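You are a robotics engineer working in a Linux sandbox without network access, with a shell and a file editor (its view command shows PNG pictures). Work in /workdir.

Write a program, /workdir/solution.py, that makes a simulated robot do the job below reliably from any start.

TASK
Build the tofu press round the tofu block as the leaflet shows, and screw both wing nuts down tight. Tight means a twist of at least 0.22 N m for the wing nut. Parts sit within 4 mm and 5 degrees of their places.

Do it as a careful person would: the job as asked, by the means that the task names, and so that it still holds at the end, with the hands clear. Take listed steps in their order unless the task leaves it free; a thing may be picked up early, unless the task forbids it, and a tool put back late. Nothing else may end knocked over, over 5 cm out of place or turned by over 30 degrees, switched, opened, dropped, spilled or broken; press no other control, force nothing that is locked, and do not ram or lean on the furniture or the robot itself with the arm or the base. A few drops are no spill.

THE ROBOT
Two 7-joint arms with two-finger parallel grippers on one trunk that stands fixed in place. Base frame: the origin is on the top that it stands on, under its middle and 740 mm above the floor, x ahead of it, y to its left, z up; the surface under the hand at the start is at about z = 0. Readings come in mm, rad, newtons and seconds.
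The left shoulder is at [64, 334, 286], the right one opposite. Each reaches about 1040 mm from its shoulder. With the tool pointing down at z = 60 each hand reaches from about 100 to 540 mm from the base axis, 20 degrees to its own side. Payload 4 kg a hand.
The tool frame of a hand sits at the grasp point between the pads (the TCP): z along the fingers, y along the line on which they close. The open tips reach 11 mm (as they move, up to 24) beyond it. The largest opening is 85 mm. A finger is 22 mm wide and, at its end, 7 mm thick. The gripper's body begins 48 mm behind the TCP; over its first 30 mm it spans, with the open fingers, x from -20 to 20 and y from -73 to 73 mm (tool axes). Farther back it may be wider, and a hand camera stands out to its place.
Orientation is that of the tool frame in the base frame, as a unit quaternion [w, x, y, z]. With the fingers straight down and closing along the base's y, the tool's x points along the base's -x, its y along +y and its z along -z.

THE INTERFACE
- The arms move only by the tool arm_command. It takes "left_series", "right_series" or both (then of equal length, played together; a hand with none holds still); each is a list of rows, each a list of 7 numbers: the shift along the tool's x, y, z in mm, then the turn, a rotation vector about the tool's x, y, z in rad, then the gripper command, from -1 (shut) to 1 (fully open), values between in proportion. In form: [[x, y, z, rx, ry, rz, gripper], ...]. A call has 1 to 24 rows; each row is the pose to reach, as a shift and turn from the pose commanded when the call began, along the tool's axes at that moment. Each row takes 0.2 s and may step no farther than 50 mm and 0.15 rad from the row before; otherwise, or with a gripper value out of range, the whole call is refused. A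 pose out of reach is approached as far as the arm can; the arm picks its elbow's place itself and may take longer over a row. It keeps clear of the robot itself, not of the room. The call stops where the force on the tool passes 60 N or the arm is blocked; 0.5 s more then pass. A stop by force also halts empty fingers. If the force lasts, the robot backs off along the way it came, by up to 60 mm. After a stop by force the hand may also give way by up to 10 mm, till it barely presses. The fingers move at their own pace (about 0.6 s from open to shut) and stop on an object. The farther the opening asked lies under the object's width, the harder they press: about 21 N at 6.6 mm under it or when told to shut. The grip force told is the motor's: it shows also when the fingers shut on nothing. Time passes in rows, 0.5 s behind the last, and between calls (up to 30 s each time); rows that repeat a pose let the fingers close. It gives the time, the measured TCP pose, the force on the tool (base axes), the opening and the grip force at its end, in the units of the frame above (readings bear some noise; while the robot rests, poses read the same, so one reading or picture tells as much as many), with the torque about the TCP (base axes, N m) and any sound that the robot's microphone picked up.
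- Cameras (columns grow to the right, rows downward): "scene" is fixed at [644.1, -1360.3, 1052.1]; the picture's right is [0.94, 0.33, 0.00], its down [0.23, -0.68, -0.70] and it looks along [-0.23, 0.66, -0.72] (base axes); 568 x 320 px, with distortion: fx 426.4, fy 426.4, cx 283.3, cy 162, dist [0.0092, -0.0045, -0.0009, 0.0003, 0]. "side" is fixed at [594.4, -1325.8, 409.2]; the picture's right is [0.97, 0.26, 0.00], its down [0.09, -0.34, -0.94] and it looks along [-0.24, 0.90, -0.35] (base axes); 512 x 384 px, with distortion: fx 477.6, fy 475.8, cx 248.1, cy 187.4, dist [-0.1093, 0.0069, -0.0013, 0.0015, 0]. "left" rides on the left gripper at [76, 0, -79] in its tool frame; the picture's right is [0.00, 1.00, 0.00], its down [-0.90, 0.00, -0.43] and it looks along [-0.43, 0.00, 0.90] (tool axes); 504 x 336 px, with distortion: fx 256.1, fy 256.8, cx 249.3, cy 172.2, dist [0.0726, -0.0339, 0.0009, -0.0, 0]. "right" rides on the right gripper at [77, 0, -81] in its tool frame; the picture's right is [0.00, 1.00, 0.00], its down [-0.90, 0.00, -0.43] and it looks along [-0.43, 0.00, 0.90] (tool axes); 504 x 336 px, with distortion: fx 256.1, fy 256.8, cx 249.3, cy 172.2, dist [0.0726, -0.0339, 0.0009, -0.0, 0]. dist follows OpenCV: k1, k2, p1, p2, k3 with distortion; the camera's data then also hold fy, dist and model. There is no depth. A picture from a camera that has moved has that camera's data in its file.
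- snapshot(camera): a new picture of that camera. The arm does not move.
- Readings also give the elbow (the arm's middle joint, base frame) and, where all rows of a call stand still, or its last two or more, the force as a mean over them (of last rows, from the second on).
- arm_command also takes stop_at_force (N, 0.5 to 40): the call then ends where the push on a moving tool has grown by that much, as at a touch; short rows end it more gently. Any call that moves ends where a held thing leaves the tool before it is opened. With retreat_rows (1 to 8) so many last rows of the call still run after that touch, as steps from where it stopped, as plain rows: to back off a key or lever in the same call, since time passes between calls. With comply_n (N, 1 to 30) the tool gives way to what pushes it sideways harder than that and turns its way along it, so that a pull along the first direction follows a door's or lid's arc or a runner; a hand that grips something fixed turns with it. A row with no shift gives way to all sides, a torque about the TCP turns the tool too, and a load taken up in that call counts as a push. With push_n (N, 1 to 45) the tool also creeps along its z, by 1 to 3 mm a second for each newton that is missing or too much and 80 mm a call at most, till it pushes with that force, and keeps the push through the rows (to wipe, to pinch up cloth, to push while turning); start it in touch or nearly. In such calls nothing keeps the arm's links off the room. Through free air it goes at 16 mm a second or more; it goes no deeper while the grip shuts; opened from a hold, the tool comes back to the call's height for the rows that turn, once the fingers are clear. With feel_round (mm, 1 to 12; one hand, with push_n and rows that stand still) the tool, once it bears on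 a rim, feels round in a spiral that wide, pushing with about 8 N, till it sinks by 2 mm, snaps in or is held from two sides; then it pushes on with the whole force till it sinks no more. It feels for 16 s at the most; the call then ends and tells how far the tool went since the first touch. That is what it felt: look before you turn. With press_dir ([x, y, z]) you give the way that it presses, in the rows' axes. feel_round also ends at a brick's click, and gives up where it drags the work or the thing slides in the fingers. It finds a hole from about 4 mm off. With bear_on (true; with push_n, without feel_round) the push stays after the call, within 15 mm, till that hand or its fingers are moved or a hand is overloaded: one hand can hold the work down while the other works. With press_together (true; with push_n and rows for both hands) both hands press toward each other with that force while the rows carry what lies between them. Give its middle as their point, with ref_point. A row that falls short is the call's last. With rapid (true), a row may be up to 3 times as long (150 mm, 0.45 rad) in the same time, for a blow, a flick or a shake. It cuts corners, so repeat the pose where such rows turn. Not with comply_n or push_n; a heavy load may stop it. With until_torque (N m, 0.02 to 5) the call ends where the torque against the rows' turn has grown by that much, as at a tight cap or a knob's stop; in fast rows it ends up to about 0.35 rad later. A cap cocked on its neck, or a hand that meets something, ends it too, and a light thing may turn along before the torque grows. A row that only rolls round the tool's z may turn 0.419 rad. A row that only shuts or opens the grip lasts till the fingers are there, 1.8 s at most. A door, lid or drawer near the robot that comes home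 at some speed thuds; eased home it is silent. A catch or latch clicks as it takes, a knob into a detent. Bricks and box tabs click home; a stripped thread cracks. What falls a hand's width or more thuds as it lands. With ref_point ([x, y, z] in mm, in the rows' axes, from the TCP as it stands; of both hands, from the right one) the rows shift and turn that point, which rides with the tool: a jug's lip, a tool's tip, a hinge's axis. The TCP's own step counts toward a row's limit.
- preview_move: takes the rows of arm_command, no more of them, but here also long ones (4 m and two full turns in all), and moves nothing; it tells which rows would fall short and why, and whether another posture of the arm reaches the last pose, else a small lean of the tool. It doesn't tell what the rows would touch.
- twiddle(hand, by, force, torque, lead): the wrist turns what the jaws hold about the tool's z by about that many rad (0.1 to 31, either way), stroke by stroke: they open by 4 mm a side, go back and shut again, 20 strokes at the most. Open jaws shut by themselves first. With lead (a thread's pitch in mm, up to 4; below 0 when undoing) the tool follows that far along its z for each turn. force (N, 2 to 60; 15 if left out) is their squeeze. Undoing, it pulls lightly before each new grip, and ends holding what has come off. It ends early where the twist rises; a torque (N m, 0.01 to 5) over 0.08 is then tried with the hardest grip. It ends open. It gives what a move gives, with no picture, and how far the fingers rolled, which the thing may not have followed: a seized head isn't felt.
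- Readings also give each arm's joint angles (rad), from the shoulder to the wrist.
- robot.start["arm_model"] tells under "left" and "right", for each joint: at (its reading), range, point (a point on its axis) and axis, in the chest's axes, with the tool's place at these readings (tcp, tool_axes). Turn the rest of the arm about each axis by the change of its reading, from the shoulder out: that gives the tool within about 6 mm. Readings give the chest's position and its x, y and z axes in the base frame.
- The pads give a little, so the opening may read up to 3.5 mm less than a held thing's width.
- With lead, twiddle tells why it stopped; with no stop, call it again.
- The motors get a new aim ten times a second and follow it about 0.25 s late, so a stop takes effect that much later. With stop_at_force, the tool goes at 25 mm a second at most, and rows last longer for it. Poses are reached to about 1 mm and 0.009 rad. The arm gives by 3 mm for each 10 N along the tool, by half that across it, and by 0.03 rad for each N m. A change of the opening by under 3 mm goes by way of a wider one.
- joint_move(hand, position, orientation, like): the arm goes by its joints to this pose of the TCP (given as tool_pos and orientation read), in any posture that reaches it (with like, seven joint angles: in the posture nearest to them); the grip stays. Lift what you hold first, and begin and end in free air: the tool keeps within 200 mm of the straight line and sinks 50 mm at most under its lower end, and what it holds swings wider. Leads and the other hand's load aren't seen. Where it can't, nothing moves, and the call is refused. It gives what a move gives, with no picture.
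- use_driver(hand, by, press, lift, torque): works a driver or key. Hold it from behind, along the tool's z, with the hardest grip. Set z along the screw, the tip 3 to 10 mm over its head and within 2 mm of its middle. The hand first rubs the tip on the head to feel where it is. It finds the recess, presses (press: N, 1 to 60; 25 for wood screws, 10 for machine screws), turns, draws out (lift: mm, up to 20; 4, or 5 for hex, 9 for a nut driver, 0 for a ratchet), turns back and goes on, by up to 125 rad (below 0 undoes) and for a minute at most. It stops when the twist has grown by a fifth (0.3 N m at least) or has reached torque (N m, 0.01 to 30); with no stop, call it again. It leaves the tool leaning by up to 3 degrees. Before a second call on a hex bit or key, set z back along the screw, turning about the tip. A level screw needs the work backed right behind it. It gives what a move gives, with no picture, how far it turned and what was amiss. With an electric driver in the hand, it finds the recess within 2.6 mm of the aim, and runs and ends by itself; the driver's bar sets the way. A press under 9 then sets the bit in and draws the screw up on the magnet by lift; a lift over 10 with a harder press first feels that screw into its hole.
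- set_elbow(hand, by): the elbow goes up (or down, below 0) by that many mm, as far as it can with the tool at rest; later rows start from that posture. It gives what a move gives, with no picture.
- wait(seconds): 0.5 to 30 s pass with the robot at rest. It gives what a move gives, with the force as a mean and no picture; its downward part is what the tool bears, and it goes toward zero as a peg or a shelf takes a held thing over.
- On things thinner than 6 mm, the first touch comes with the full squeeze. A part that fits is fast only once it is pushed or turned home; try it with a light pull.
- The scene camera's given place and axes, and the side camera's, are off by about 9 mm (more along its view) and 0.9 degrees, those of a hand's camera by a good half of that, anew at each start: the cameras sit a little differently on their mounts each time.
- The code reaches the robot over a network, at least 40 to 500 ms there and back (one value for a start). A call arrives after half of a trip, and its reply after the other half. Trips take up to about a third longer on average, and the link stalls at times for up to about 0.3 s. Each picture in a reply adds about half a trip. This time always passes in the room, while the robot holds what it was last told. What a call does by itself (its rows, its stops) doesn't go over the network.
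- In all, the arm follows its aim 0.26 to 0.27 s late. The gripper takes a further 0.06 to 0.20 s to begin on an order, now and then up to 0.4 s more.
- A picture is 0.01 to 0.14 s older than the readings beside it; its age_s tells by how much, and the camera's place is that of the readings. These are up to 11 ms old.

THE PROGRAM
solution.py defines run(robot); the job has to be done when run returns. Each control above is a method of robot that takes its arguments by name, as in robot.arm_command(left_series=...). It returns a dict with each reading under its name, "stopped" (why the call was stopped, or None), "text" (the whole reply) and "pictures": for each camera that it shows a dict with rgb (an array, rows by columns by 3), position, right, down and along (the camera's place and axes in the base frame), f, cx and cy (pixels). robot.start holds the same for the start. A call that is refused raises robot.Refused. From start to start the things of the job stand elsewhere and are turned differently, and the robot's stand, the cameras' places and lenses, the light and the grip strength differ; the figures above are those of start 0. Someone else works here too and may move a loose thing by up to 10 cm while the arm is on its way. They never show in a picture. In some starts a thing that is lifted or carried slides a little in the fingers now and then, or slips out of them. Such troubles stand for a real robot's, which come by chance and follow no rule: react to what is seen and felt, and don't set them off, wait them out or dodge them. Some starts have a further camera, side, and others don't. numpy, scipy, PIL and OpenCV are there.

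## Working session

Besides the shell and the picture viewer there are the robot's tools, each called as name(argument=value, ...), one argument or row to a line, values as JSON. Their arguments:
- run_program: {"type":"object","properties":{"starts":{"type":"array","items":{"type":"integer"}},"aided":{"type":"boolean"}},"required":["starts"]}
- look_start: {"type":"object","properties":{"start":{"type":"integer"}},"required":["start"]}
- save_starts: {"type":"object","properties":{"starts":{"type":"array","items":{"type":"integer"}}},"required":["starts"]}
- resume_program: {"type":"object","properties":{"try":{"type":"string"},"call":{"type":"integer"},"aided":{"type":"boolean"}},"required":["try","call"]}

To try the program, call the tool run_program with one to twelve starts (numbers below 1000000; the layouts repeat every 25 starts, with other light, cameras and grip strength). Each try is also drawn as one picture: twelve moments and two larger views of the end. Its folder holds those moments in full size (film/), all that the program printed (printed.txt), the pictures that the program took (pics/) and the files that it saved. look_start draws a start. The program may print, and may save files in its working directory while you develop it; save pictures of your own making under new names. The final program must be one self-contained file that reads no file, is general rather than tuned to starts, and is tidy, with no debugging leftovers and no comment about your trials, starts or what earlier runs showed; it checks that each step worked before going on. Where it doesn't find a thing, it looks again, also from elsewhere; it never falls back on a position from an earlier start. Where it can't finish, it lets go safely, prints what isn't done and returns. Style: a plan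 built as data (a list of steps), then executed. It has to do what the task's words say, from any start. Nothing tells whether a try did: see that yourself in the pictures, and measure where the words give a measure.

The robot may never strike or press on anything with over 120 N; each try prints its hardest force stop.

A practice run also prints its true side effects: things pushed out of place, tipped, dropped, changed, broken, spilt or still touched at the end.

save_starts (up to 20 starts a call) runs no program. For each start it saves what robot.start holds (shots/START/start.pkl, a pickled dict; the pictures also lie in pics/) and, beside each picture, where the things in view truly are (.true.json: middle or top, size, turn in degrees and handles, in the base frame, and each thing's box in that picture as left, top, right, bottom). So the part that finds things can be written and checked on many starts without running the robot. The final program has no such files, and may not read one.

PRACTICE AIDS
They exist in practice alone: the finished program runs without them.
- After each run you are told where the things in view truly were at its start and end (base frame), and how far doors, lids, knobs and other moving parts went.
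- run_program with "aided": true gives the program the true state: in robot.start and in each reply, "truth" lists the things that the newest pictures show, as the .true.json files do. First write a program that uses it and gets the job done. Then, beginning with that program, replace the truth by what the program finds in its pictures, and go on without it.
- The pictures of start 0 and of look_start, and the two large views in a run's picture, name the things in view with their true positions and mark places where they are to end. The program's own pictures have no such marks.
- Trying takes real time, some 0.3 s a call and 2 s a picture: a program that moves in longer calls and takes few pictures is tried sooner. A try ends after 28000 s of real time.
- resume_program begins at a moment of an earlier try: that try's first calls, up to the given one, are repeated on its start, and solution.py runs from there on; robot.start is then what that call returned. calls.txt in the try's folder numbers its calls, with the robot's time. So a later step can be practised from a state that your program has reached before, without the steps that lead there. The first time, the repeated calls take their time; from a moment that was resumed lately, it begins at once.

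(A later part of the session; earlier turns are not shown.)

View /workdir/pics/lay.png

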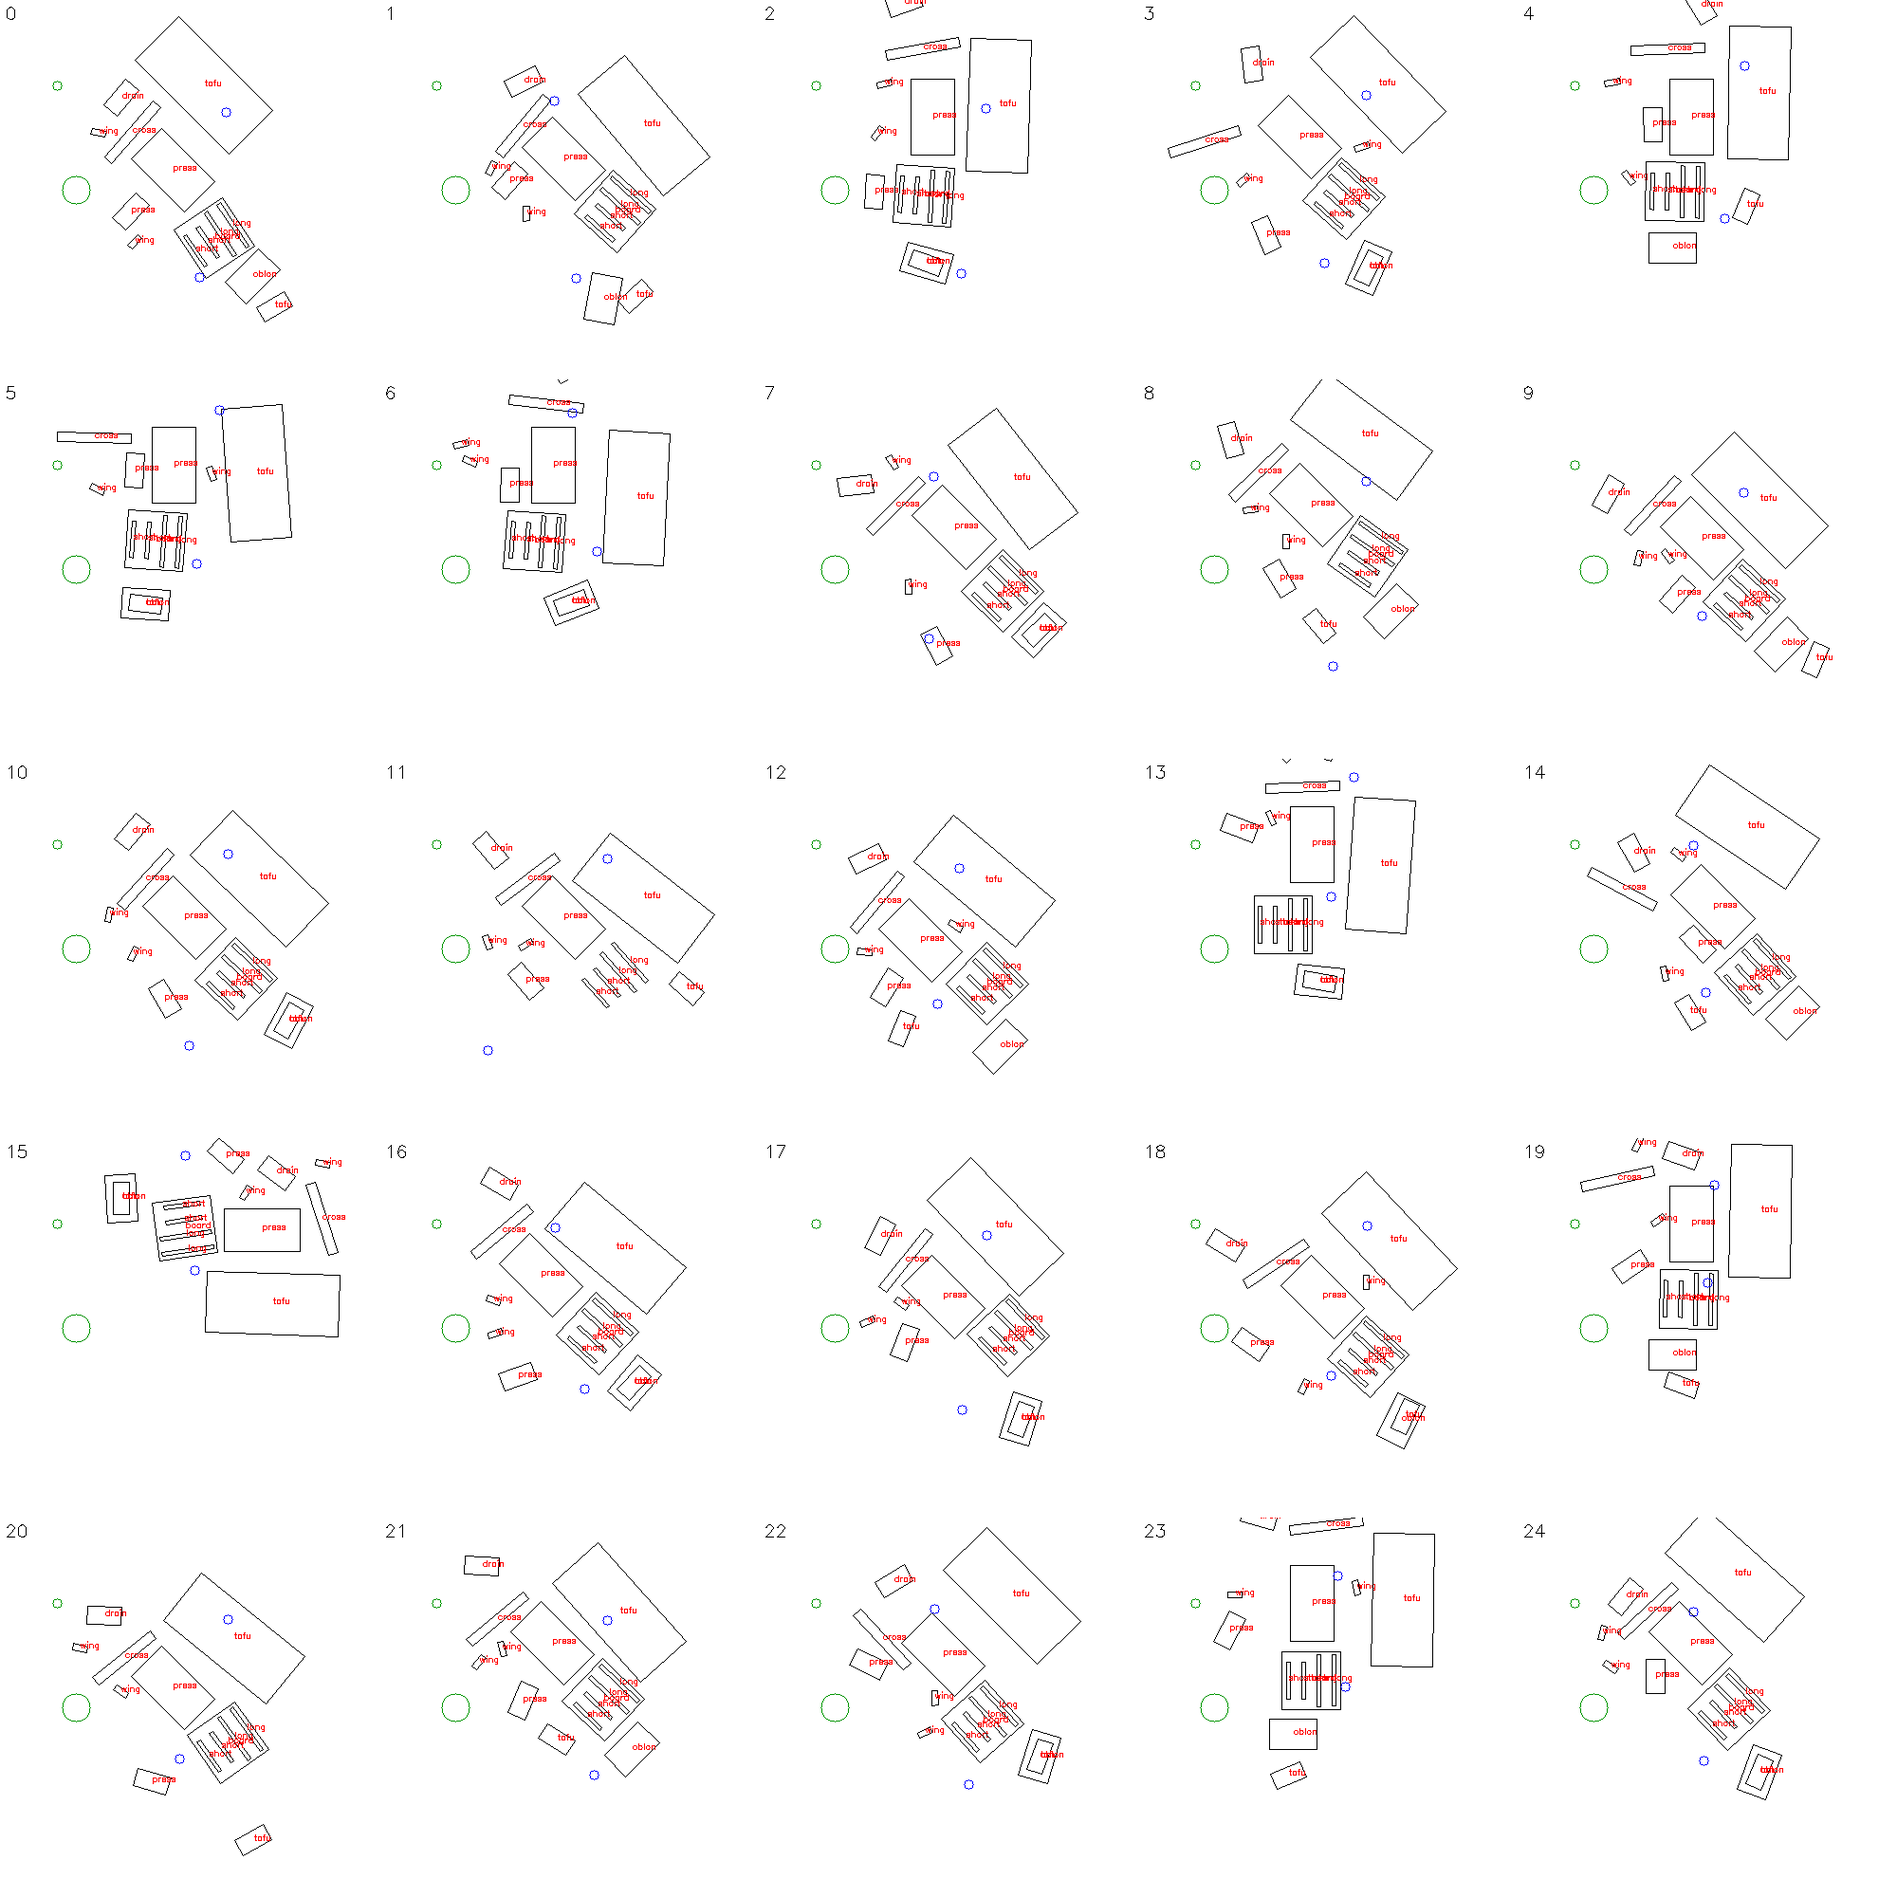

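```bash
cd /workdir; cat > dev/mont.py <<'E'
import pickle,numpy as np,cv2
for cam in ('scene','right','left'):
    ims=[]
    for s in range(20):
        d=pickle.load(open(f'shots/{s}/start.pkl','rb'))
        im=d['pictures'][cam]['rgb'][:,:,::-1].copy()
        im=cv2.resize(im,None,fx=.85,fy=.85,interpolation=cv2.INTER_AREA)
        cv2.putText(im,str(s),(5,20),0,.6,(0,255,255));ims.append(im)
    cv2.imwrite(f'pics/m_{cam}.png',np.vstack([np.hstack(ims[i*4:i*4+4]) for i in range(5)]))
E
python3 dev/mont.py
```

```text
(no output)
```

View /workdir/pics/m_scene.png

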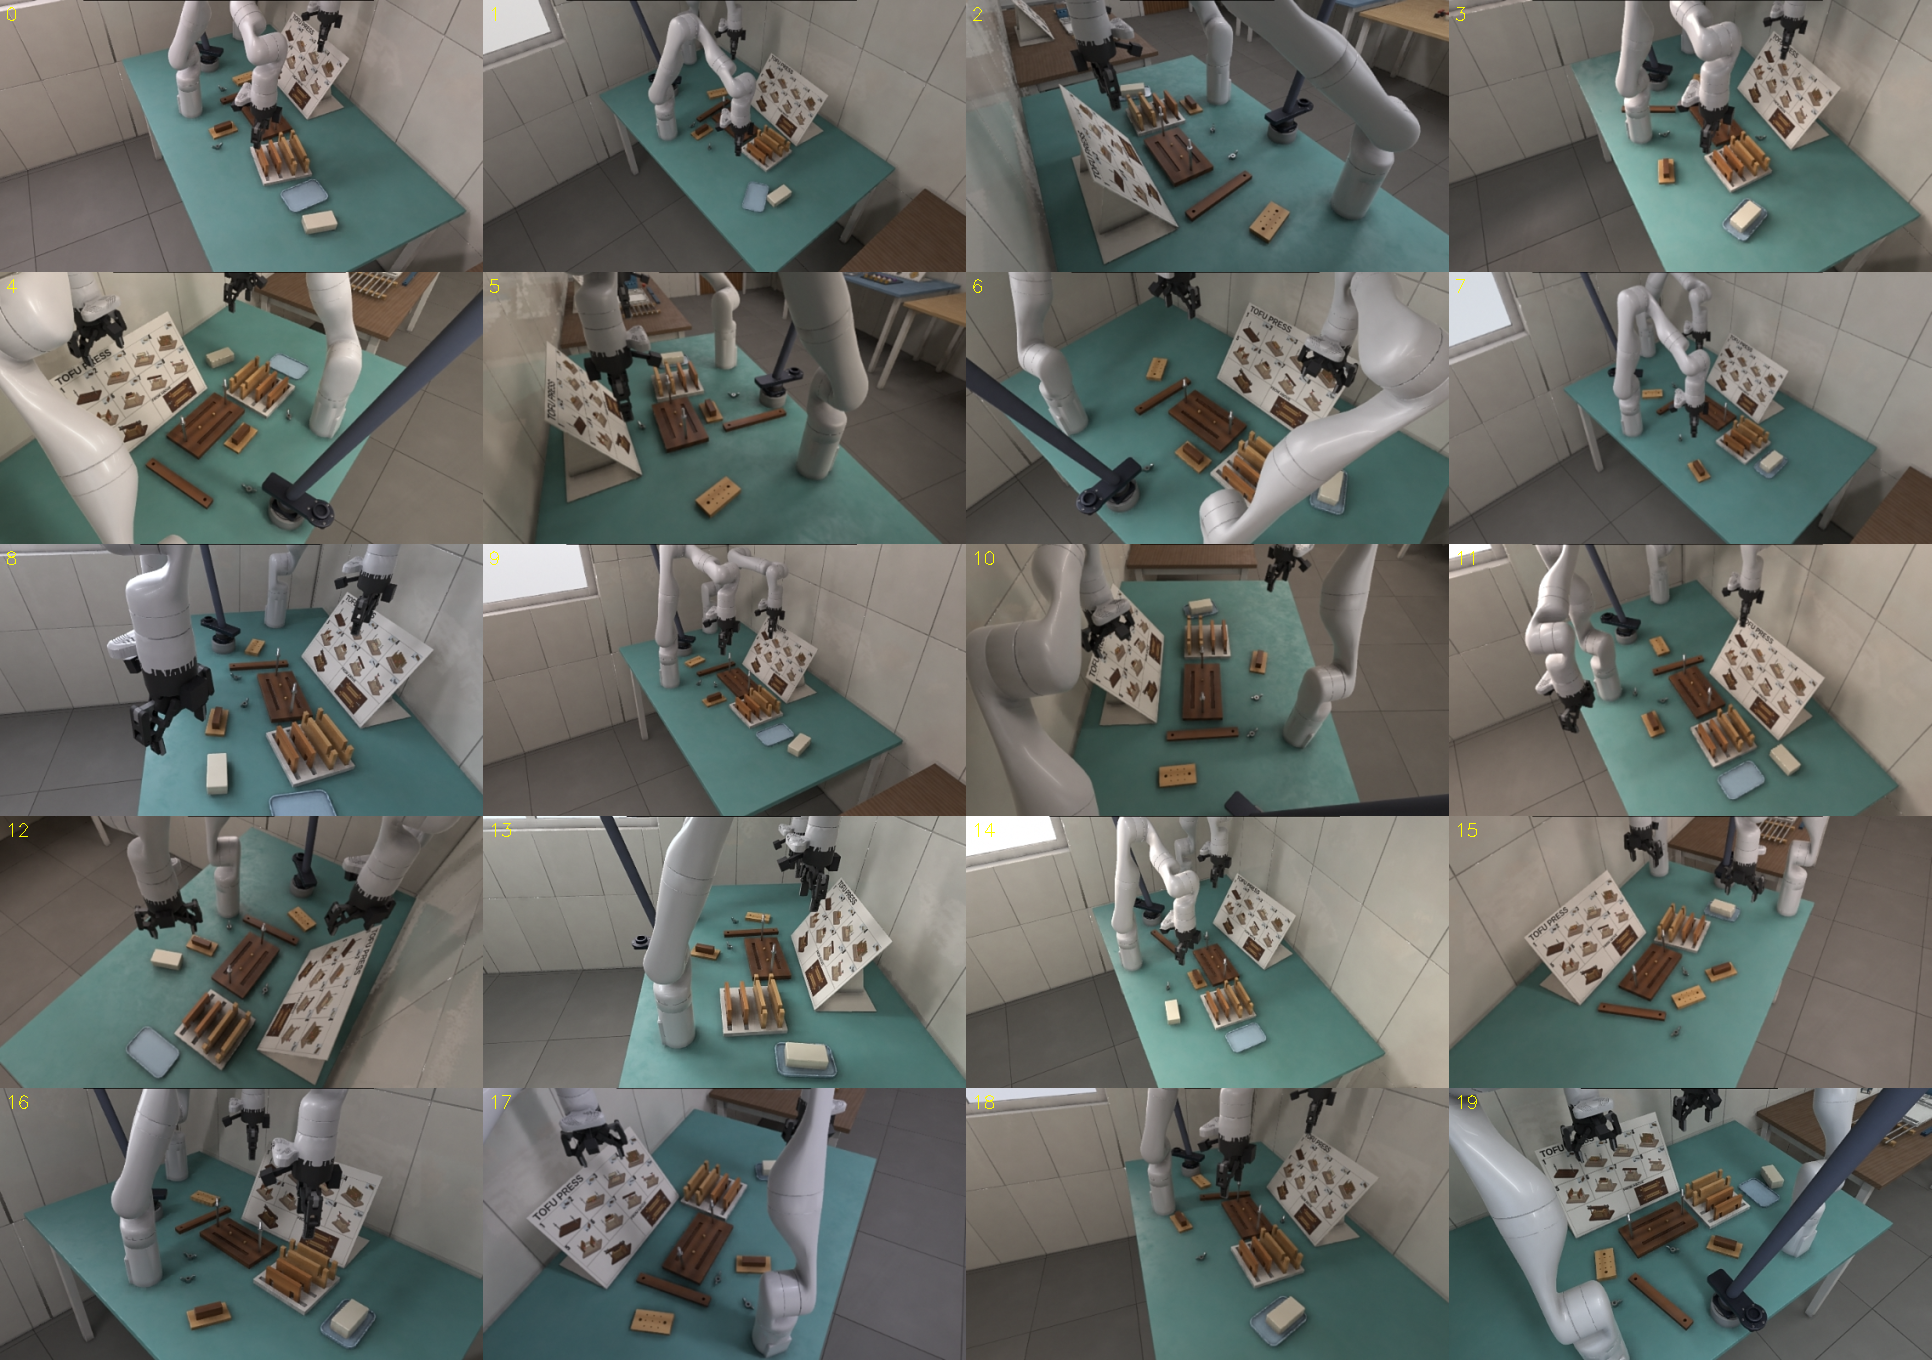

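View /workdir/pics/m_right.png

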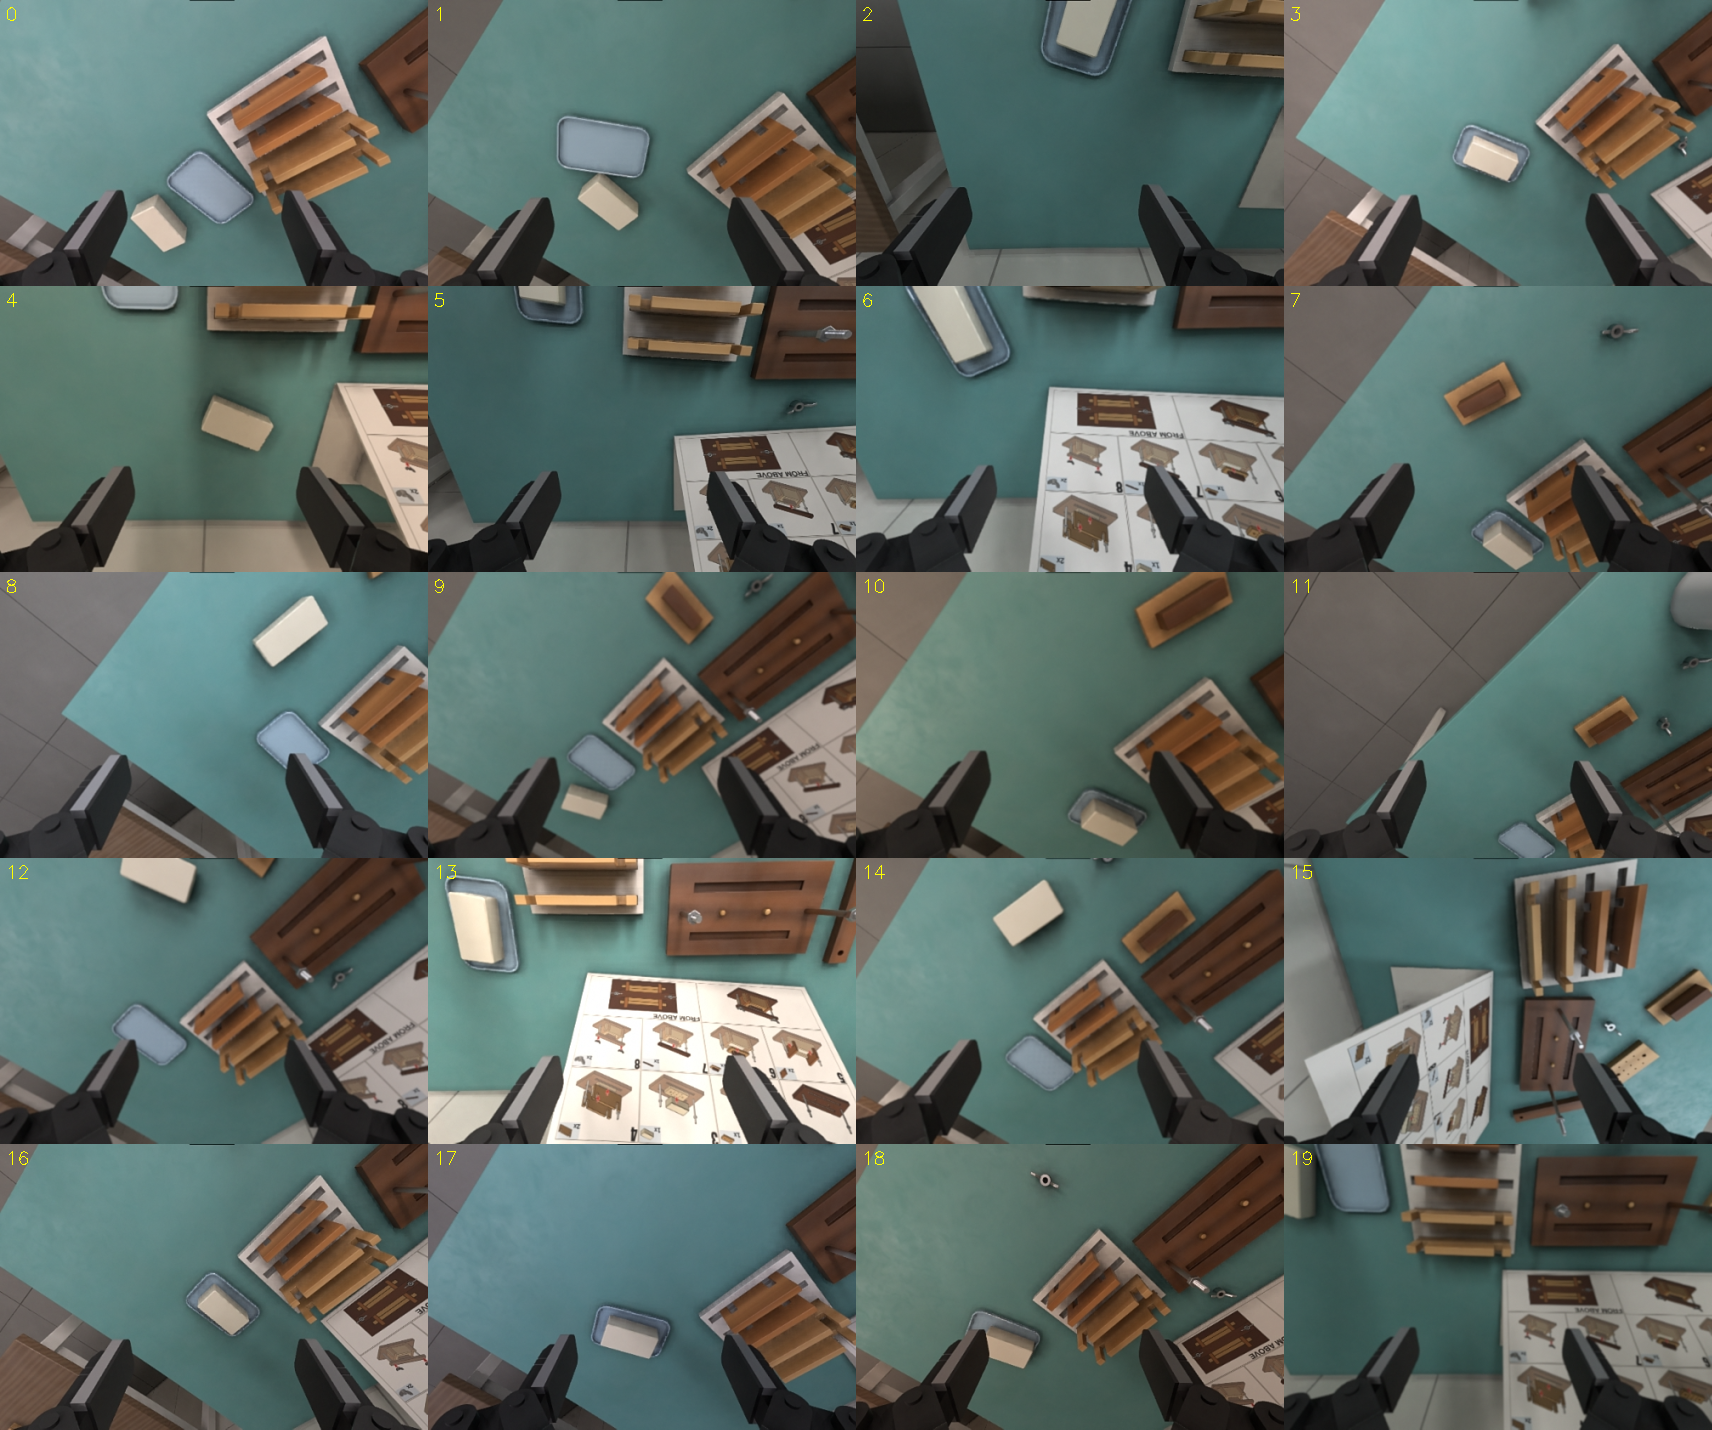

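```bash
cd /workdir; cat > dev/xlib.py <<'E'
import numpy as np, pickle, time
from scipy.spatial.transform import Rotation as Rot
def qR(q): return Rot.from_quat([q[1],q[2],q[3],q[0]]).as_matrix()
def Rq(R):
    q=Rot.from_matrix(R).as_quat(); return [float(q[3]),float(q[0]),float(q[1]),float(q[2])]
def down(a,tilt=0.):
    # tool x (camera side) points along heading a
    x=np.array([np.cos(a),np.sin(a),0]);z=np.array([0,0,-1.]);R=np.column_stack([x,np.cross(z,x),z])
    return R@Rot.from_rotvec([0,tilt,0]).as_matrix()
class X:
    def __init__(s,robot):
        s.r=robot;s.last=robot.start;s.g={'left':1.,'right':1.};s.log=[]
    def pose(s,h): return np.array(s.last[h+'_tool_pos'],float),qR(s.last[h+'_orientation'])
    def go(s,h,p,R,step=45,**k):
        for it in range(6):
            p0,R0=s.pose(h);d=R0.T@(np.array(p)-p0);w=Rot.from_matrix(R0.T@R).as_rotvec()
            n=max(1,int(np.ceil(max(np.linalg.norm(d)/step,np.linalg.norm(w)/.14))))
            rows=[[*map(float,d*i/n),*map(float,w*i/n),s.g[h]] for i in range(1,min(n,24)+1)]
            s.last=s.r.arm_command(**{h+'_series':rows},**k)
            if n<=24 or s.last['stopped']:break
        p1,R1=s.pose(h)
        print('go',h,np.round(p),'err',np.round(p1-p,2),np.round(Rot.from_matrix(R1@R.T).as_rotvec(),4),s.last['stopped'],s.last[h+'_joint angles'],list(s.last['pictures']))
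    def jm(s,h,p,R,**k):
        try:
            s.last=s.r.joint_move(hand=h,position=[float(v) for v in p],orientation=Rq(R),**k)
            p1,R1=s.pose(h)
            print('jm',h,np.round(p),'err',np.round(p1-p,2),np.round(Rot.from_matrix(R1@R.T).as_rotvec(),4),s.last['stopped'],s.last[h+'_joint angles'],s.last['clock'])
            return True
        except s.r.Refused as e:
            print('jm refused',e);return False
    def snap(s,c,tag=''):
        r=s.r.snapshot(camera=c);s.log.append((tag,c,r,{k:v for k,v in s.last.items() if k!='pictures'}));return r
    def save(s): pickle.dump(s.log,open('log.pkl','wb'))
def campose(target,a,dist,pitch):
    # camera looks at target from heading a side; pitch = angle of the view from straight down
    R=down(a,0.445-pitch)
    al=R@np.array([-.4305,0,.9026]);c=np.array(target)-al*dist
    return c-R@np.array([77,0,-81.]),R
E
cat dev/xlib.py > solution.py; cat >> solution.py <<'E'
def run(robot):
    x=X(robot);T={}
    print(robot.start['truth'])
    for t in robot.start['truth']: T.setdefault(t['name'],[]).append(t)
    x.go('left',[400,250,380],down(np.pi))
    print(x.last['text'])
    L=T['tofu press leaflet'][0];a=np.radians(L['yaw']);u=np.array([np.cos(a),np.sin(a),0]);v=np.array([-np.sin(a),np.cos(a),0])
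    c=np.array(L['centre']);h=a-np.pi/2
    x.go('right',[451,-606,350],down(h))
    for s,z,d in [(0,140,330),(130,200,190),(0,200,190),(-130,200,190),(-130,130,200),(0,130,200),(130,130,200),(110,50,220),(-110,50,220)]:
        tg=np.array([c[0],c[1],z])+u*s+v*(-96+z*0.51)
        p,R=campose(tg,h,d,0.55 if z>100 else 0.35)
        p=p+R@np.array([0,0,0])
        print(p)
        x.go('right',p,R);r=x.snap('right','leaf')
    print(r['text'],r.keys())
    x.save()
E
```

```text
(no output)
```

run_program(
  starts=[0],
  aided=true,
)

```text
start 0: the program ran to its end; ended at 26 s after 20 calls; force stops 0; side effects: none; picture: runs/004_start0/film.png
truly, at the start (base frame, mm): drain board middle [204.0, -39.0, 8.0], turned 50.0 degrees; tofu block middle [688.0, -701.0, 18.0], turned -149.0 degrees; long side board middle [517.0, -470.0, 43.0], turned 34.0 degrees; long side board middle [557.0, -443.0, 43.0], turned 34.0 degrees; short end board middle [438.0, -524.0, 40.0], turned 34.0 degrees; short end board middle [478.0, -497.0, 40.0], turned 34.0 degrees; pressing lid middle [234.0, -399.0, 20.0], turned -134.0 degrees; cross bar middle [239.0, -148.0, 8.0], turned 49.0 degrees; wing nut middle [247.0, -495.0, 11.0], turned -133.0 degrees; wing nut middle [132.0, -150.0, 11.0], turned -13.0 degrees; tofu press leaflet middle [465.0, 0.0, 133.0], turned -45.0 degrees; board stand middle [498.0, -483.0, 8.0], turned -56.0 degrees; oblong saucer middle [619.0, -604.0, 5.0], turned 45.0 degrees; press base middle [368.0, -269.0, 71.0], turned -45.0 degrees
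truly, at the end (base frame, mm): drain board middle [204.0, -39.0, 8.0], turned 50.0 degrees; tofu block middle [688.0, -701.0, 18.0], turned -149.0 degrees; long side board middle [517.0, -470.0, 43.0], turned 34.0 degrees; long side board middle [557.0, -443.0, 43.0], turned 34.0 degrees; short end board middle [438.0, -524.0, 40.0], turned 34.0 degrees; short end board middle [478.0, -497.0, 40.0], turned 34.0 degrees; pressing lid middle [234.0, -399.0, 20.0], turned -134.0 degrees; cross bar middle [239.0, -148.0, 8.0], turned 49.0 degrees; wing nut middle [247.0, -495.0, 11.0], turned -133.0 degrees; wing nut middle [132.0, -150.0, 11.0], turned -13.0 degrees; tofu press leaflet middle [465.0, 0.0, 133.0], turned -45.0 degrees; press base middle [368.0, -269.0, 71.0], turned -45.0 degrees
, 0.008, 1.0, -0.002]
left_contact_force: [-9.7, -32.6, 2.7]
left_moment: [1.29, -0.36, 0.26]
left_opening: 77.8
left_grasp_force: 0.0
left_joint angles: [0.38, 0.077, 0.105, 1.538, -0.012, 1.522, 2.883]
left_elbow: [96.4, 321.4, 705.3]
right_tool_pos: [451.2, -606.3, 248.9]
right_orientation: [0.0, 0.0, 1.0, 0.0]
right_contact_force: [0.1, 0.9, 0.1]
right_moment: [0.01, 0.04, -0.01]
right_opening: 85.0
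right_grasp_force: 0.1
right_joint angles: [-0.386, 0.459, 0.358, 1.475, -0.166, 1.239, -2.377]
right_elbow: [230.2, -407.4, 660.5]
left joints allow a turn about the tool's z of: [0.0, -5.934]
chest position: [-0.0, -0.1, 285.8]
chest axes: [[1.0, 0.0, 0.0001], [0.0, 1.0, 0.0004], [-0.0001, -0.0004, 1.0]]
go right [ 451 -606  350] err [0.4 0.2 0.1] [-0.0029 -0.0034  0.0005] None [-0.482, 0.398, 0.216, 1.222, -0.082, 1.525, -1.67] []
[385.77934013 -79.22065987 348.84438973]
go right [386. -79. 349.] err [ 0.62 -0.78  2.76] [ 0.0006  0.0035 -0.0004] None [0.431, 0.175, -0.251, 1.532, 0.03, 1.337, -3.04] []
[551.08812096 -97.75964215 289.4930596 ]
go right [551. -98. 289.] err [-1.69  1.76  0.31] [ 0.0029 -0.0021 -0.0006] None [0.302, 0.513, -0.206, 1.248, 0.07, 1.286, -2.85] []
[459.16423941  -5.83576059 289.4930596 ]
go right [459.  -6. 289.] err [-0.16  0.64 -0.99] [ 0.0029 -0.0022  0.0002] None [0.618, 0.435, -0.087, 1.37, 0.028, 1.232, -3.058] []
[367.24035785  86.08812096 289.4930596 ]
go right [367.  86. 289.] err [0.26 0.31 2.21] [-0.0034 -0.0025 -0.0008] None [1.325, 0.475, 0.616, 1.363, -0.276, 1.283, -3.067] []
[338.30040064  57.14816375 228.01815461]
go right [338.  57. 228.] err [ 0.6  -1.85 -0.82] [ 0.0043  0.005  -0.0002] None [1.463, 0.457, 0.756, 1.655, -0.363, 1.063, -2.967] []
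[430.22428219 -34.77571781 228.01815461]
go right [430. -35. 228.] err [-2.12  1.98 -1.32] [-0.007   0.0002  0.0036] None [1.187, 0.456, 0.757, 1.66, -0.38, 1.07, -2.679] []
[ 522.14816375 -126.69959936  228.01815461]
go right [ 522. -127.  228.] err [-0.55 -0.9  -0.32] [ 0.0017  0.0061 -0.0021] None [0.85, 0.527, 0.735, 1.541, -0.447, 1.143, -2.382] []
[ 488.35036532 -132.21312654  168.7217757 ]
go right [ 488. -132.  169.] err [-0.05 -1.99  0.18] [-0.0004 -0.0086 -0.0003] None [0.894, 0.648, 0.731, 1.564, -0.394, 1.175, -2.44] []
[332.78687346  23.35036532 168.7217757 ]
go right [333.  23. 169.] err [2.71 1.35 1.38] [-0.0006  0.0022 -0.0006] None [1.351, 0.604, 0.714, 1.627, -0.408, 1.169, -2.88] []
taken dict_keys(['stopped', 'text', 'taken', 'truth', 'pictures'])
```

```bash
cd /workdir; ls runs/004_start0 runs/004_start0/*/; head -c 5000 runs/004_start0/printed.txt | tail -c 2800 | head -20; cat runs/004_start0/calls.txt | head -5 | cut -c1-300
```

```text
runs/004_start0:
calls.txt
film
film.png
log.pkl
pics
printed.txt
solution.py

runs/004_start0/film/:
00_0s.png
01_0s.png
02_8s.png
03_8s.png
04_14s.png
05_14s.png
06_19s.png
07_19s.png
08_25s.png
09_25s.png
10_26s.png
11_26s.png

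runs/004_start0/pics/:
000_left.json
000_left.png
000_right.json
000_right.png
000_scene.json
000_scene.png
000_side.json
000_side.png
005_right.json
005_right.png
007_right.json
007_right.png
010_right.json
010_right.png
012_right.json
012_right.png
014_right.json
014_right.png
017_right.json
017_right.png
019_right.json
019_right.png
021_right.json
021_right.png
024_right.json
024_right.png
 -269.0, 71.0], 'size': [240.0, 136.0, 142.0], 'yaw': -45.0, 'tilt': 0, 'foot_top_z': [0.0, 142.0]}]
go left [400 250 380] err [ -5.6 -20.4   2.2] [-0.004 -0.004 -0.016] None [0.38, 0.077, 0.105, 1.538, -0.012, 1.522, 2.883] []
clock: 2.5
left_tool_pos: [394.4, 229.6, 382.2]
left_orientation: [0.002, 0.008, 1.0, -0.002]
left_contact_force: [-9.7, -32.6, 2.7]
left_moment: [1.29, -0.36, 0.26]
left_opening: 77.8
left_grasp_force: 0.0
left_joint angles: [0.38, 0.077, 0.105, 1.538, -0.012, 1.522, 2.883]
left_elbow: [96.4, 321.4, 705.3]
right_tool_pos: [451.2, -606.3, 248.9]
right_orientation: [0.0, 0.0, 1.0, 0.0]
right_contact_force: [0.1, 0.9, 0.1]
right_moment: [0.01, 0.04, -0.01]
right_opening: 85.0
right_grasp_force: 0.1
right_joint angles: [-0.386, 0.459, 0.358, 1.475, -0.166, 1.239, -2.377]
right_elbow: [230.2, -407.4, 660.5]
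left joints allow a turn about the tool's z of: [0.0, -5.934]
1 2.5 s arm_command
2 4.5 s arm_command
3 8.4 s arm_command
4 8.6 s snapshot
5 11.1 s arm_command
```

View /workdir/runs/004_start0/film.png

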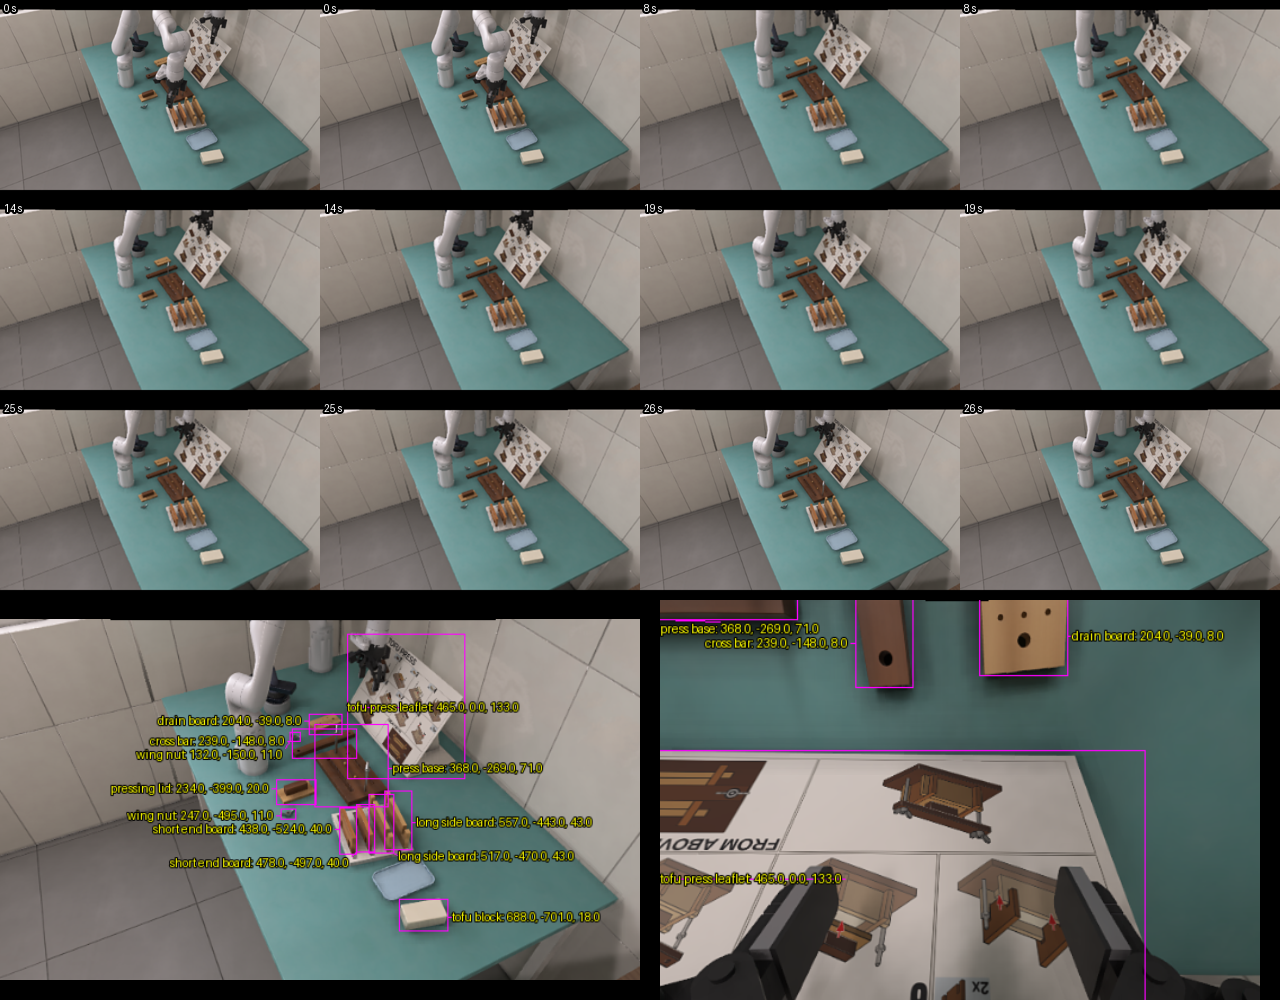

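```bash
cd /workdir; cat > dev/leaf.py <<'E'
import pickle,numpy as np,cv2
L=pickle.load(open('runs/004_start0/log.pkl','rb'))
ims=[cv2.resize(r['pictures']['right']['rgb'][::-1,::-1,::-1].copy(),None,fx=2,fy=2,interpolation=cv2.INTER_CUBIC) for _,_,r,_ in L]
cv2.imwrite('pics/leafA.png',np.vstack([np.hstack([ims[3],ims[1]]),np.hstack([ims[4],ims[6]]),np.hstack([ims[8],ims[7]])]))
E
python3 dev/leaf.py
```

```text
(no output)
```

View /workdir/pics/leafA.png

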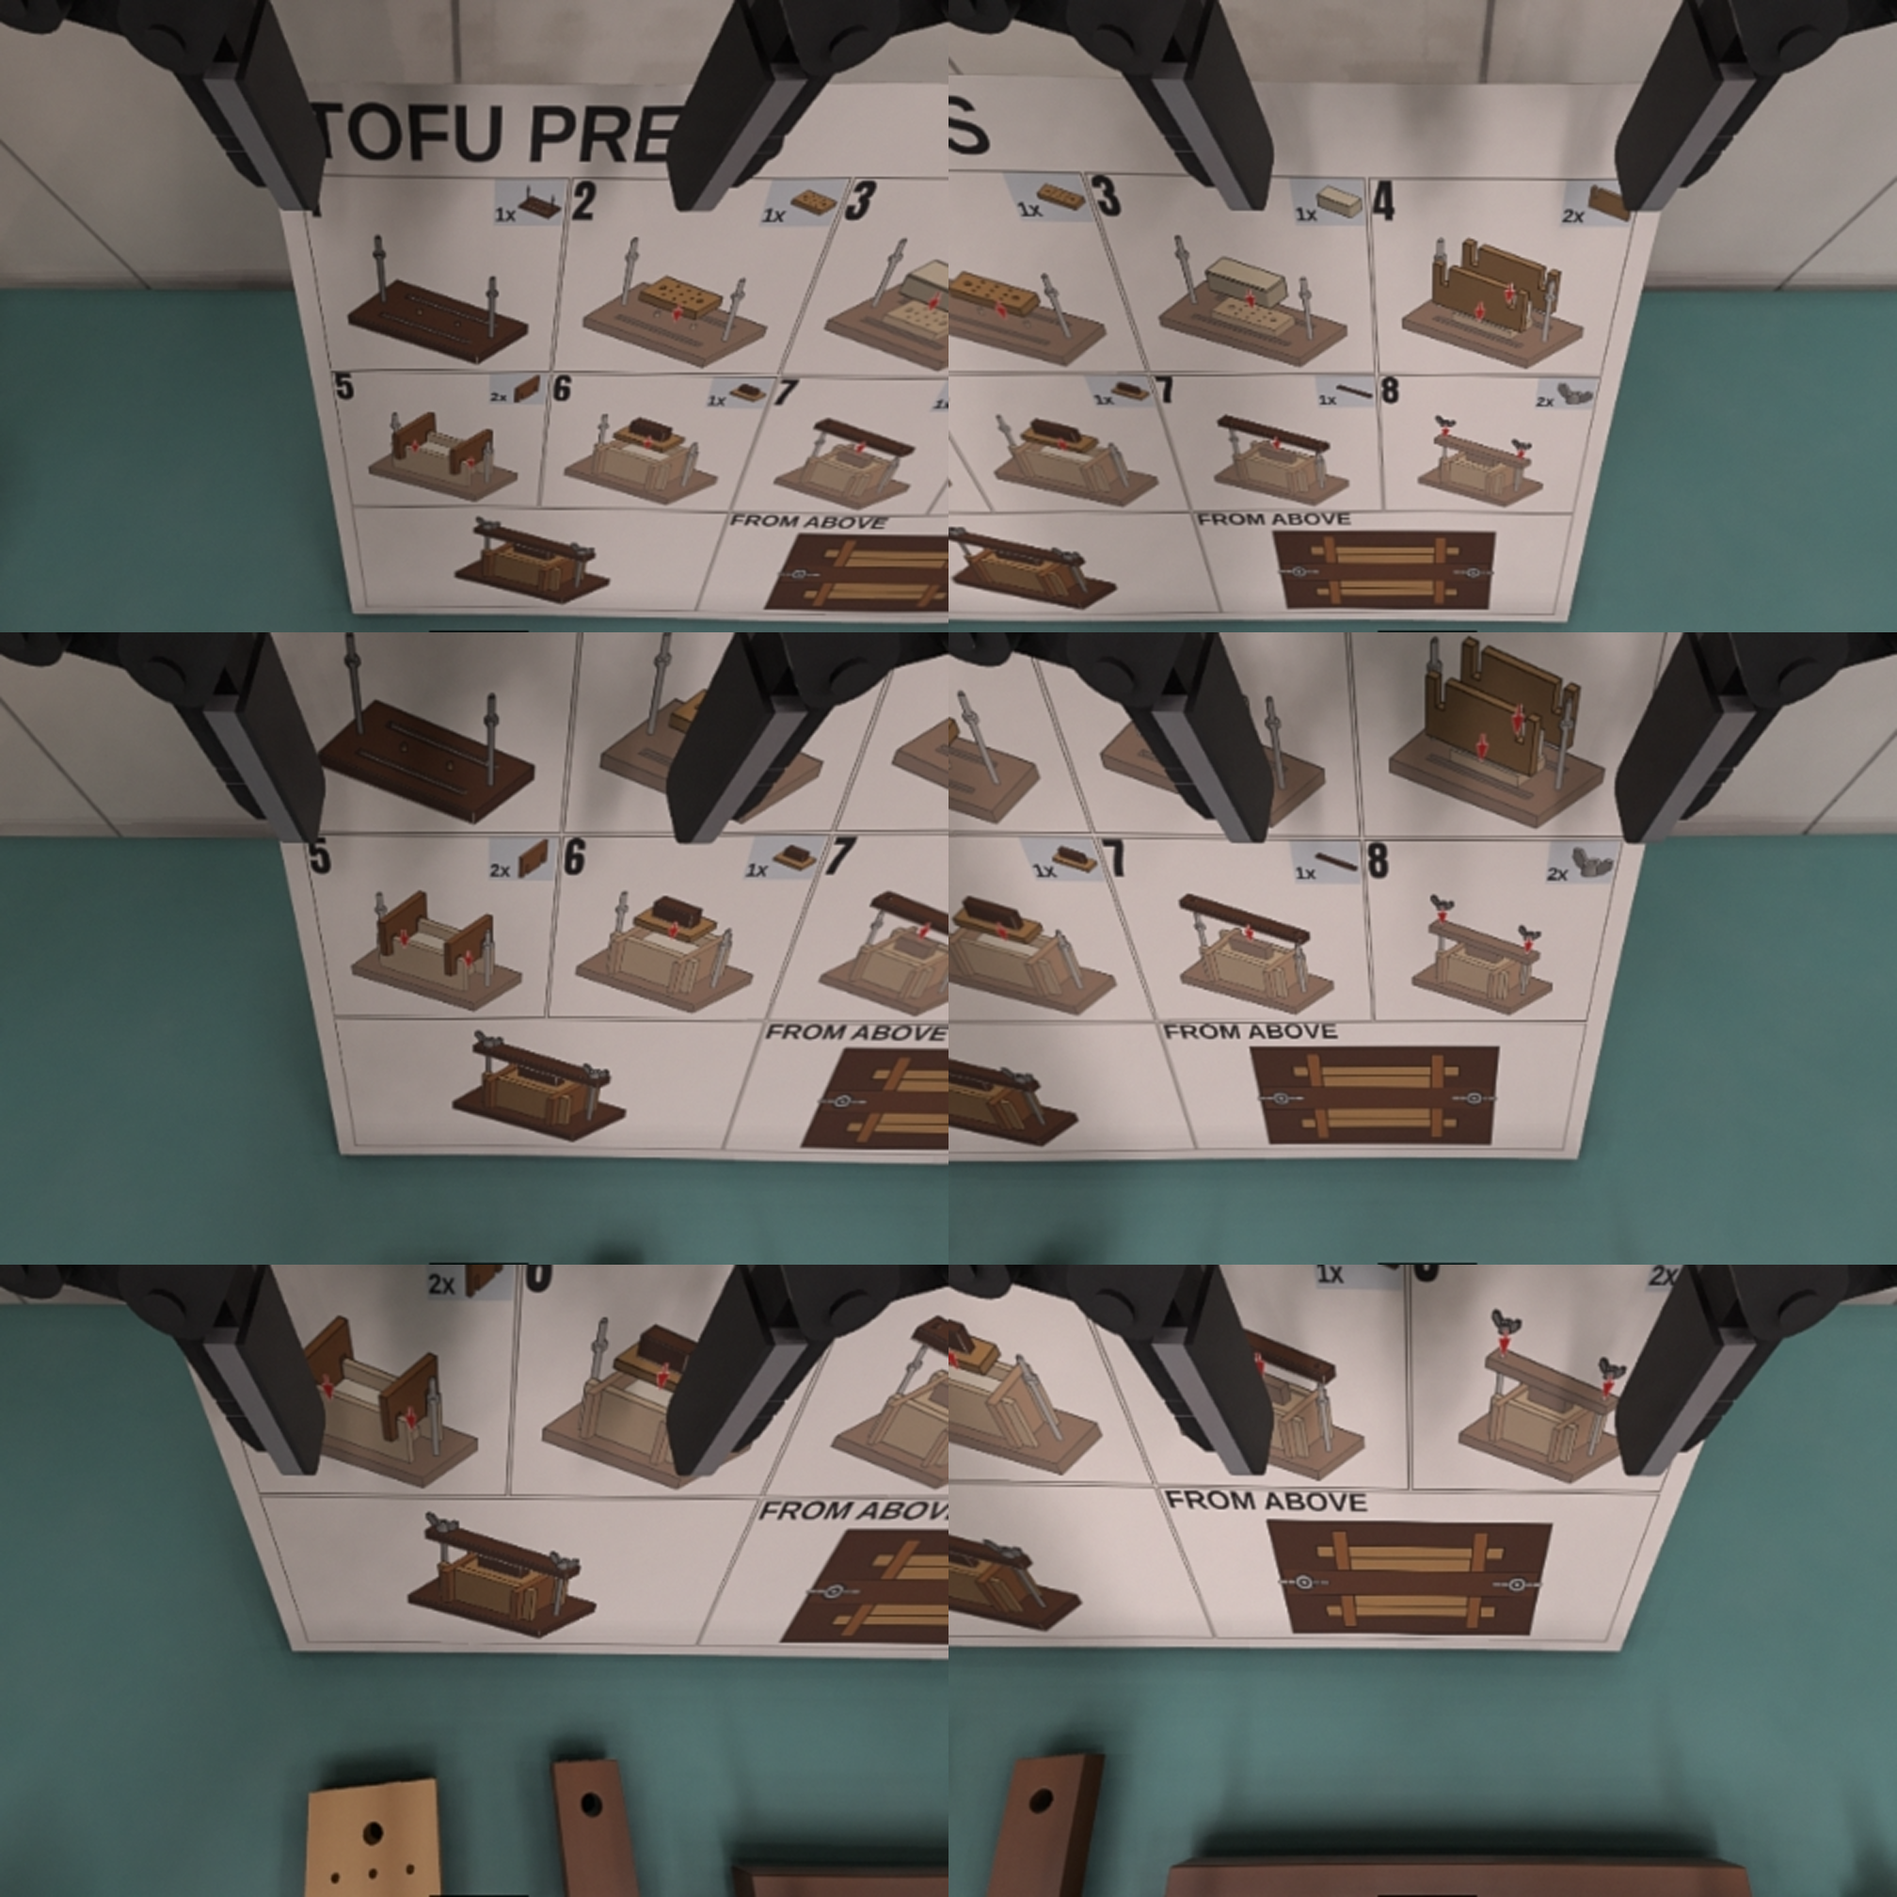

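```bash
cd /workdir; cat dev/xlib.py > solution.py; cat >> solution.py <<'E'
def run(robot):
    x=X(robot);T={}
    for t in robot.start['truth']: T.setdefault(t['name'],[]).append(t)
    x.go('left',[480,380,380],down(np.pi-.5))
    D=np.radians
    def view(tg,h,d,pitch,tag):
        p,R=campose(tg,D(h),d,pitch)
        p0,R0=x.pose('right')
        if np.linalg.norm((p-p0)[:2])>30 and min(p[2],p0[2])<190:
            x.go('right',[p0[0],p0[1],max(p0[2],200)],R0);x.go('right',[p[0],p[1],max(200,p[2])],R)
        x.go('right',p,R);x.last=robot.wait(seconds=0.5);x.snap('right',tag)
    x.go('right',[400,-500,300],down(D(100)))
    for h in (100,45,0,-45,-90,-120): view([370,-100,20],h,330,0.2,'base')
    for h in (-90,0,90): view([370,-100,40],h,290,0.5 if h else 0.2,'base')
    view([370,-200,120],120,150,0.7,'rod');view([370,-200,120],150,150,0.9,'rod')
    for h in (130,90,45,0,-45,-90,-130): view([342,-349,40],h,260,0.5,'stand')
    view([342,-349,40],-90,260,0.05,'stand')
    view([413,-355,40],0,200,0.9,'stand')
    view([350,-562,20],0,200,0.3,'tofu');view([350,-562,20],-90,200,0.7,'tofu')
    view([186,-337,20],0,240,0.3,'lid');view([186,-337,20],90,200,0.6,'lid')
    view([196,-151,10],90,140,0.1,'nut');view([217,4,10],90,130,0.8,'nut');view([217,4,10],135,130,0.8,'nut')
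    view([339,115,10],100,200,0.1,'bar');view([339,115,10],100,200,0.6,'bar')
    view([280,259,10],110,160,0.1,'drain');view([280,259,10],160,160,0.7,'drain')
    x.save()
E
```

```text
(no output)
```

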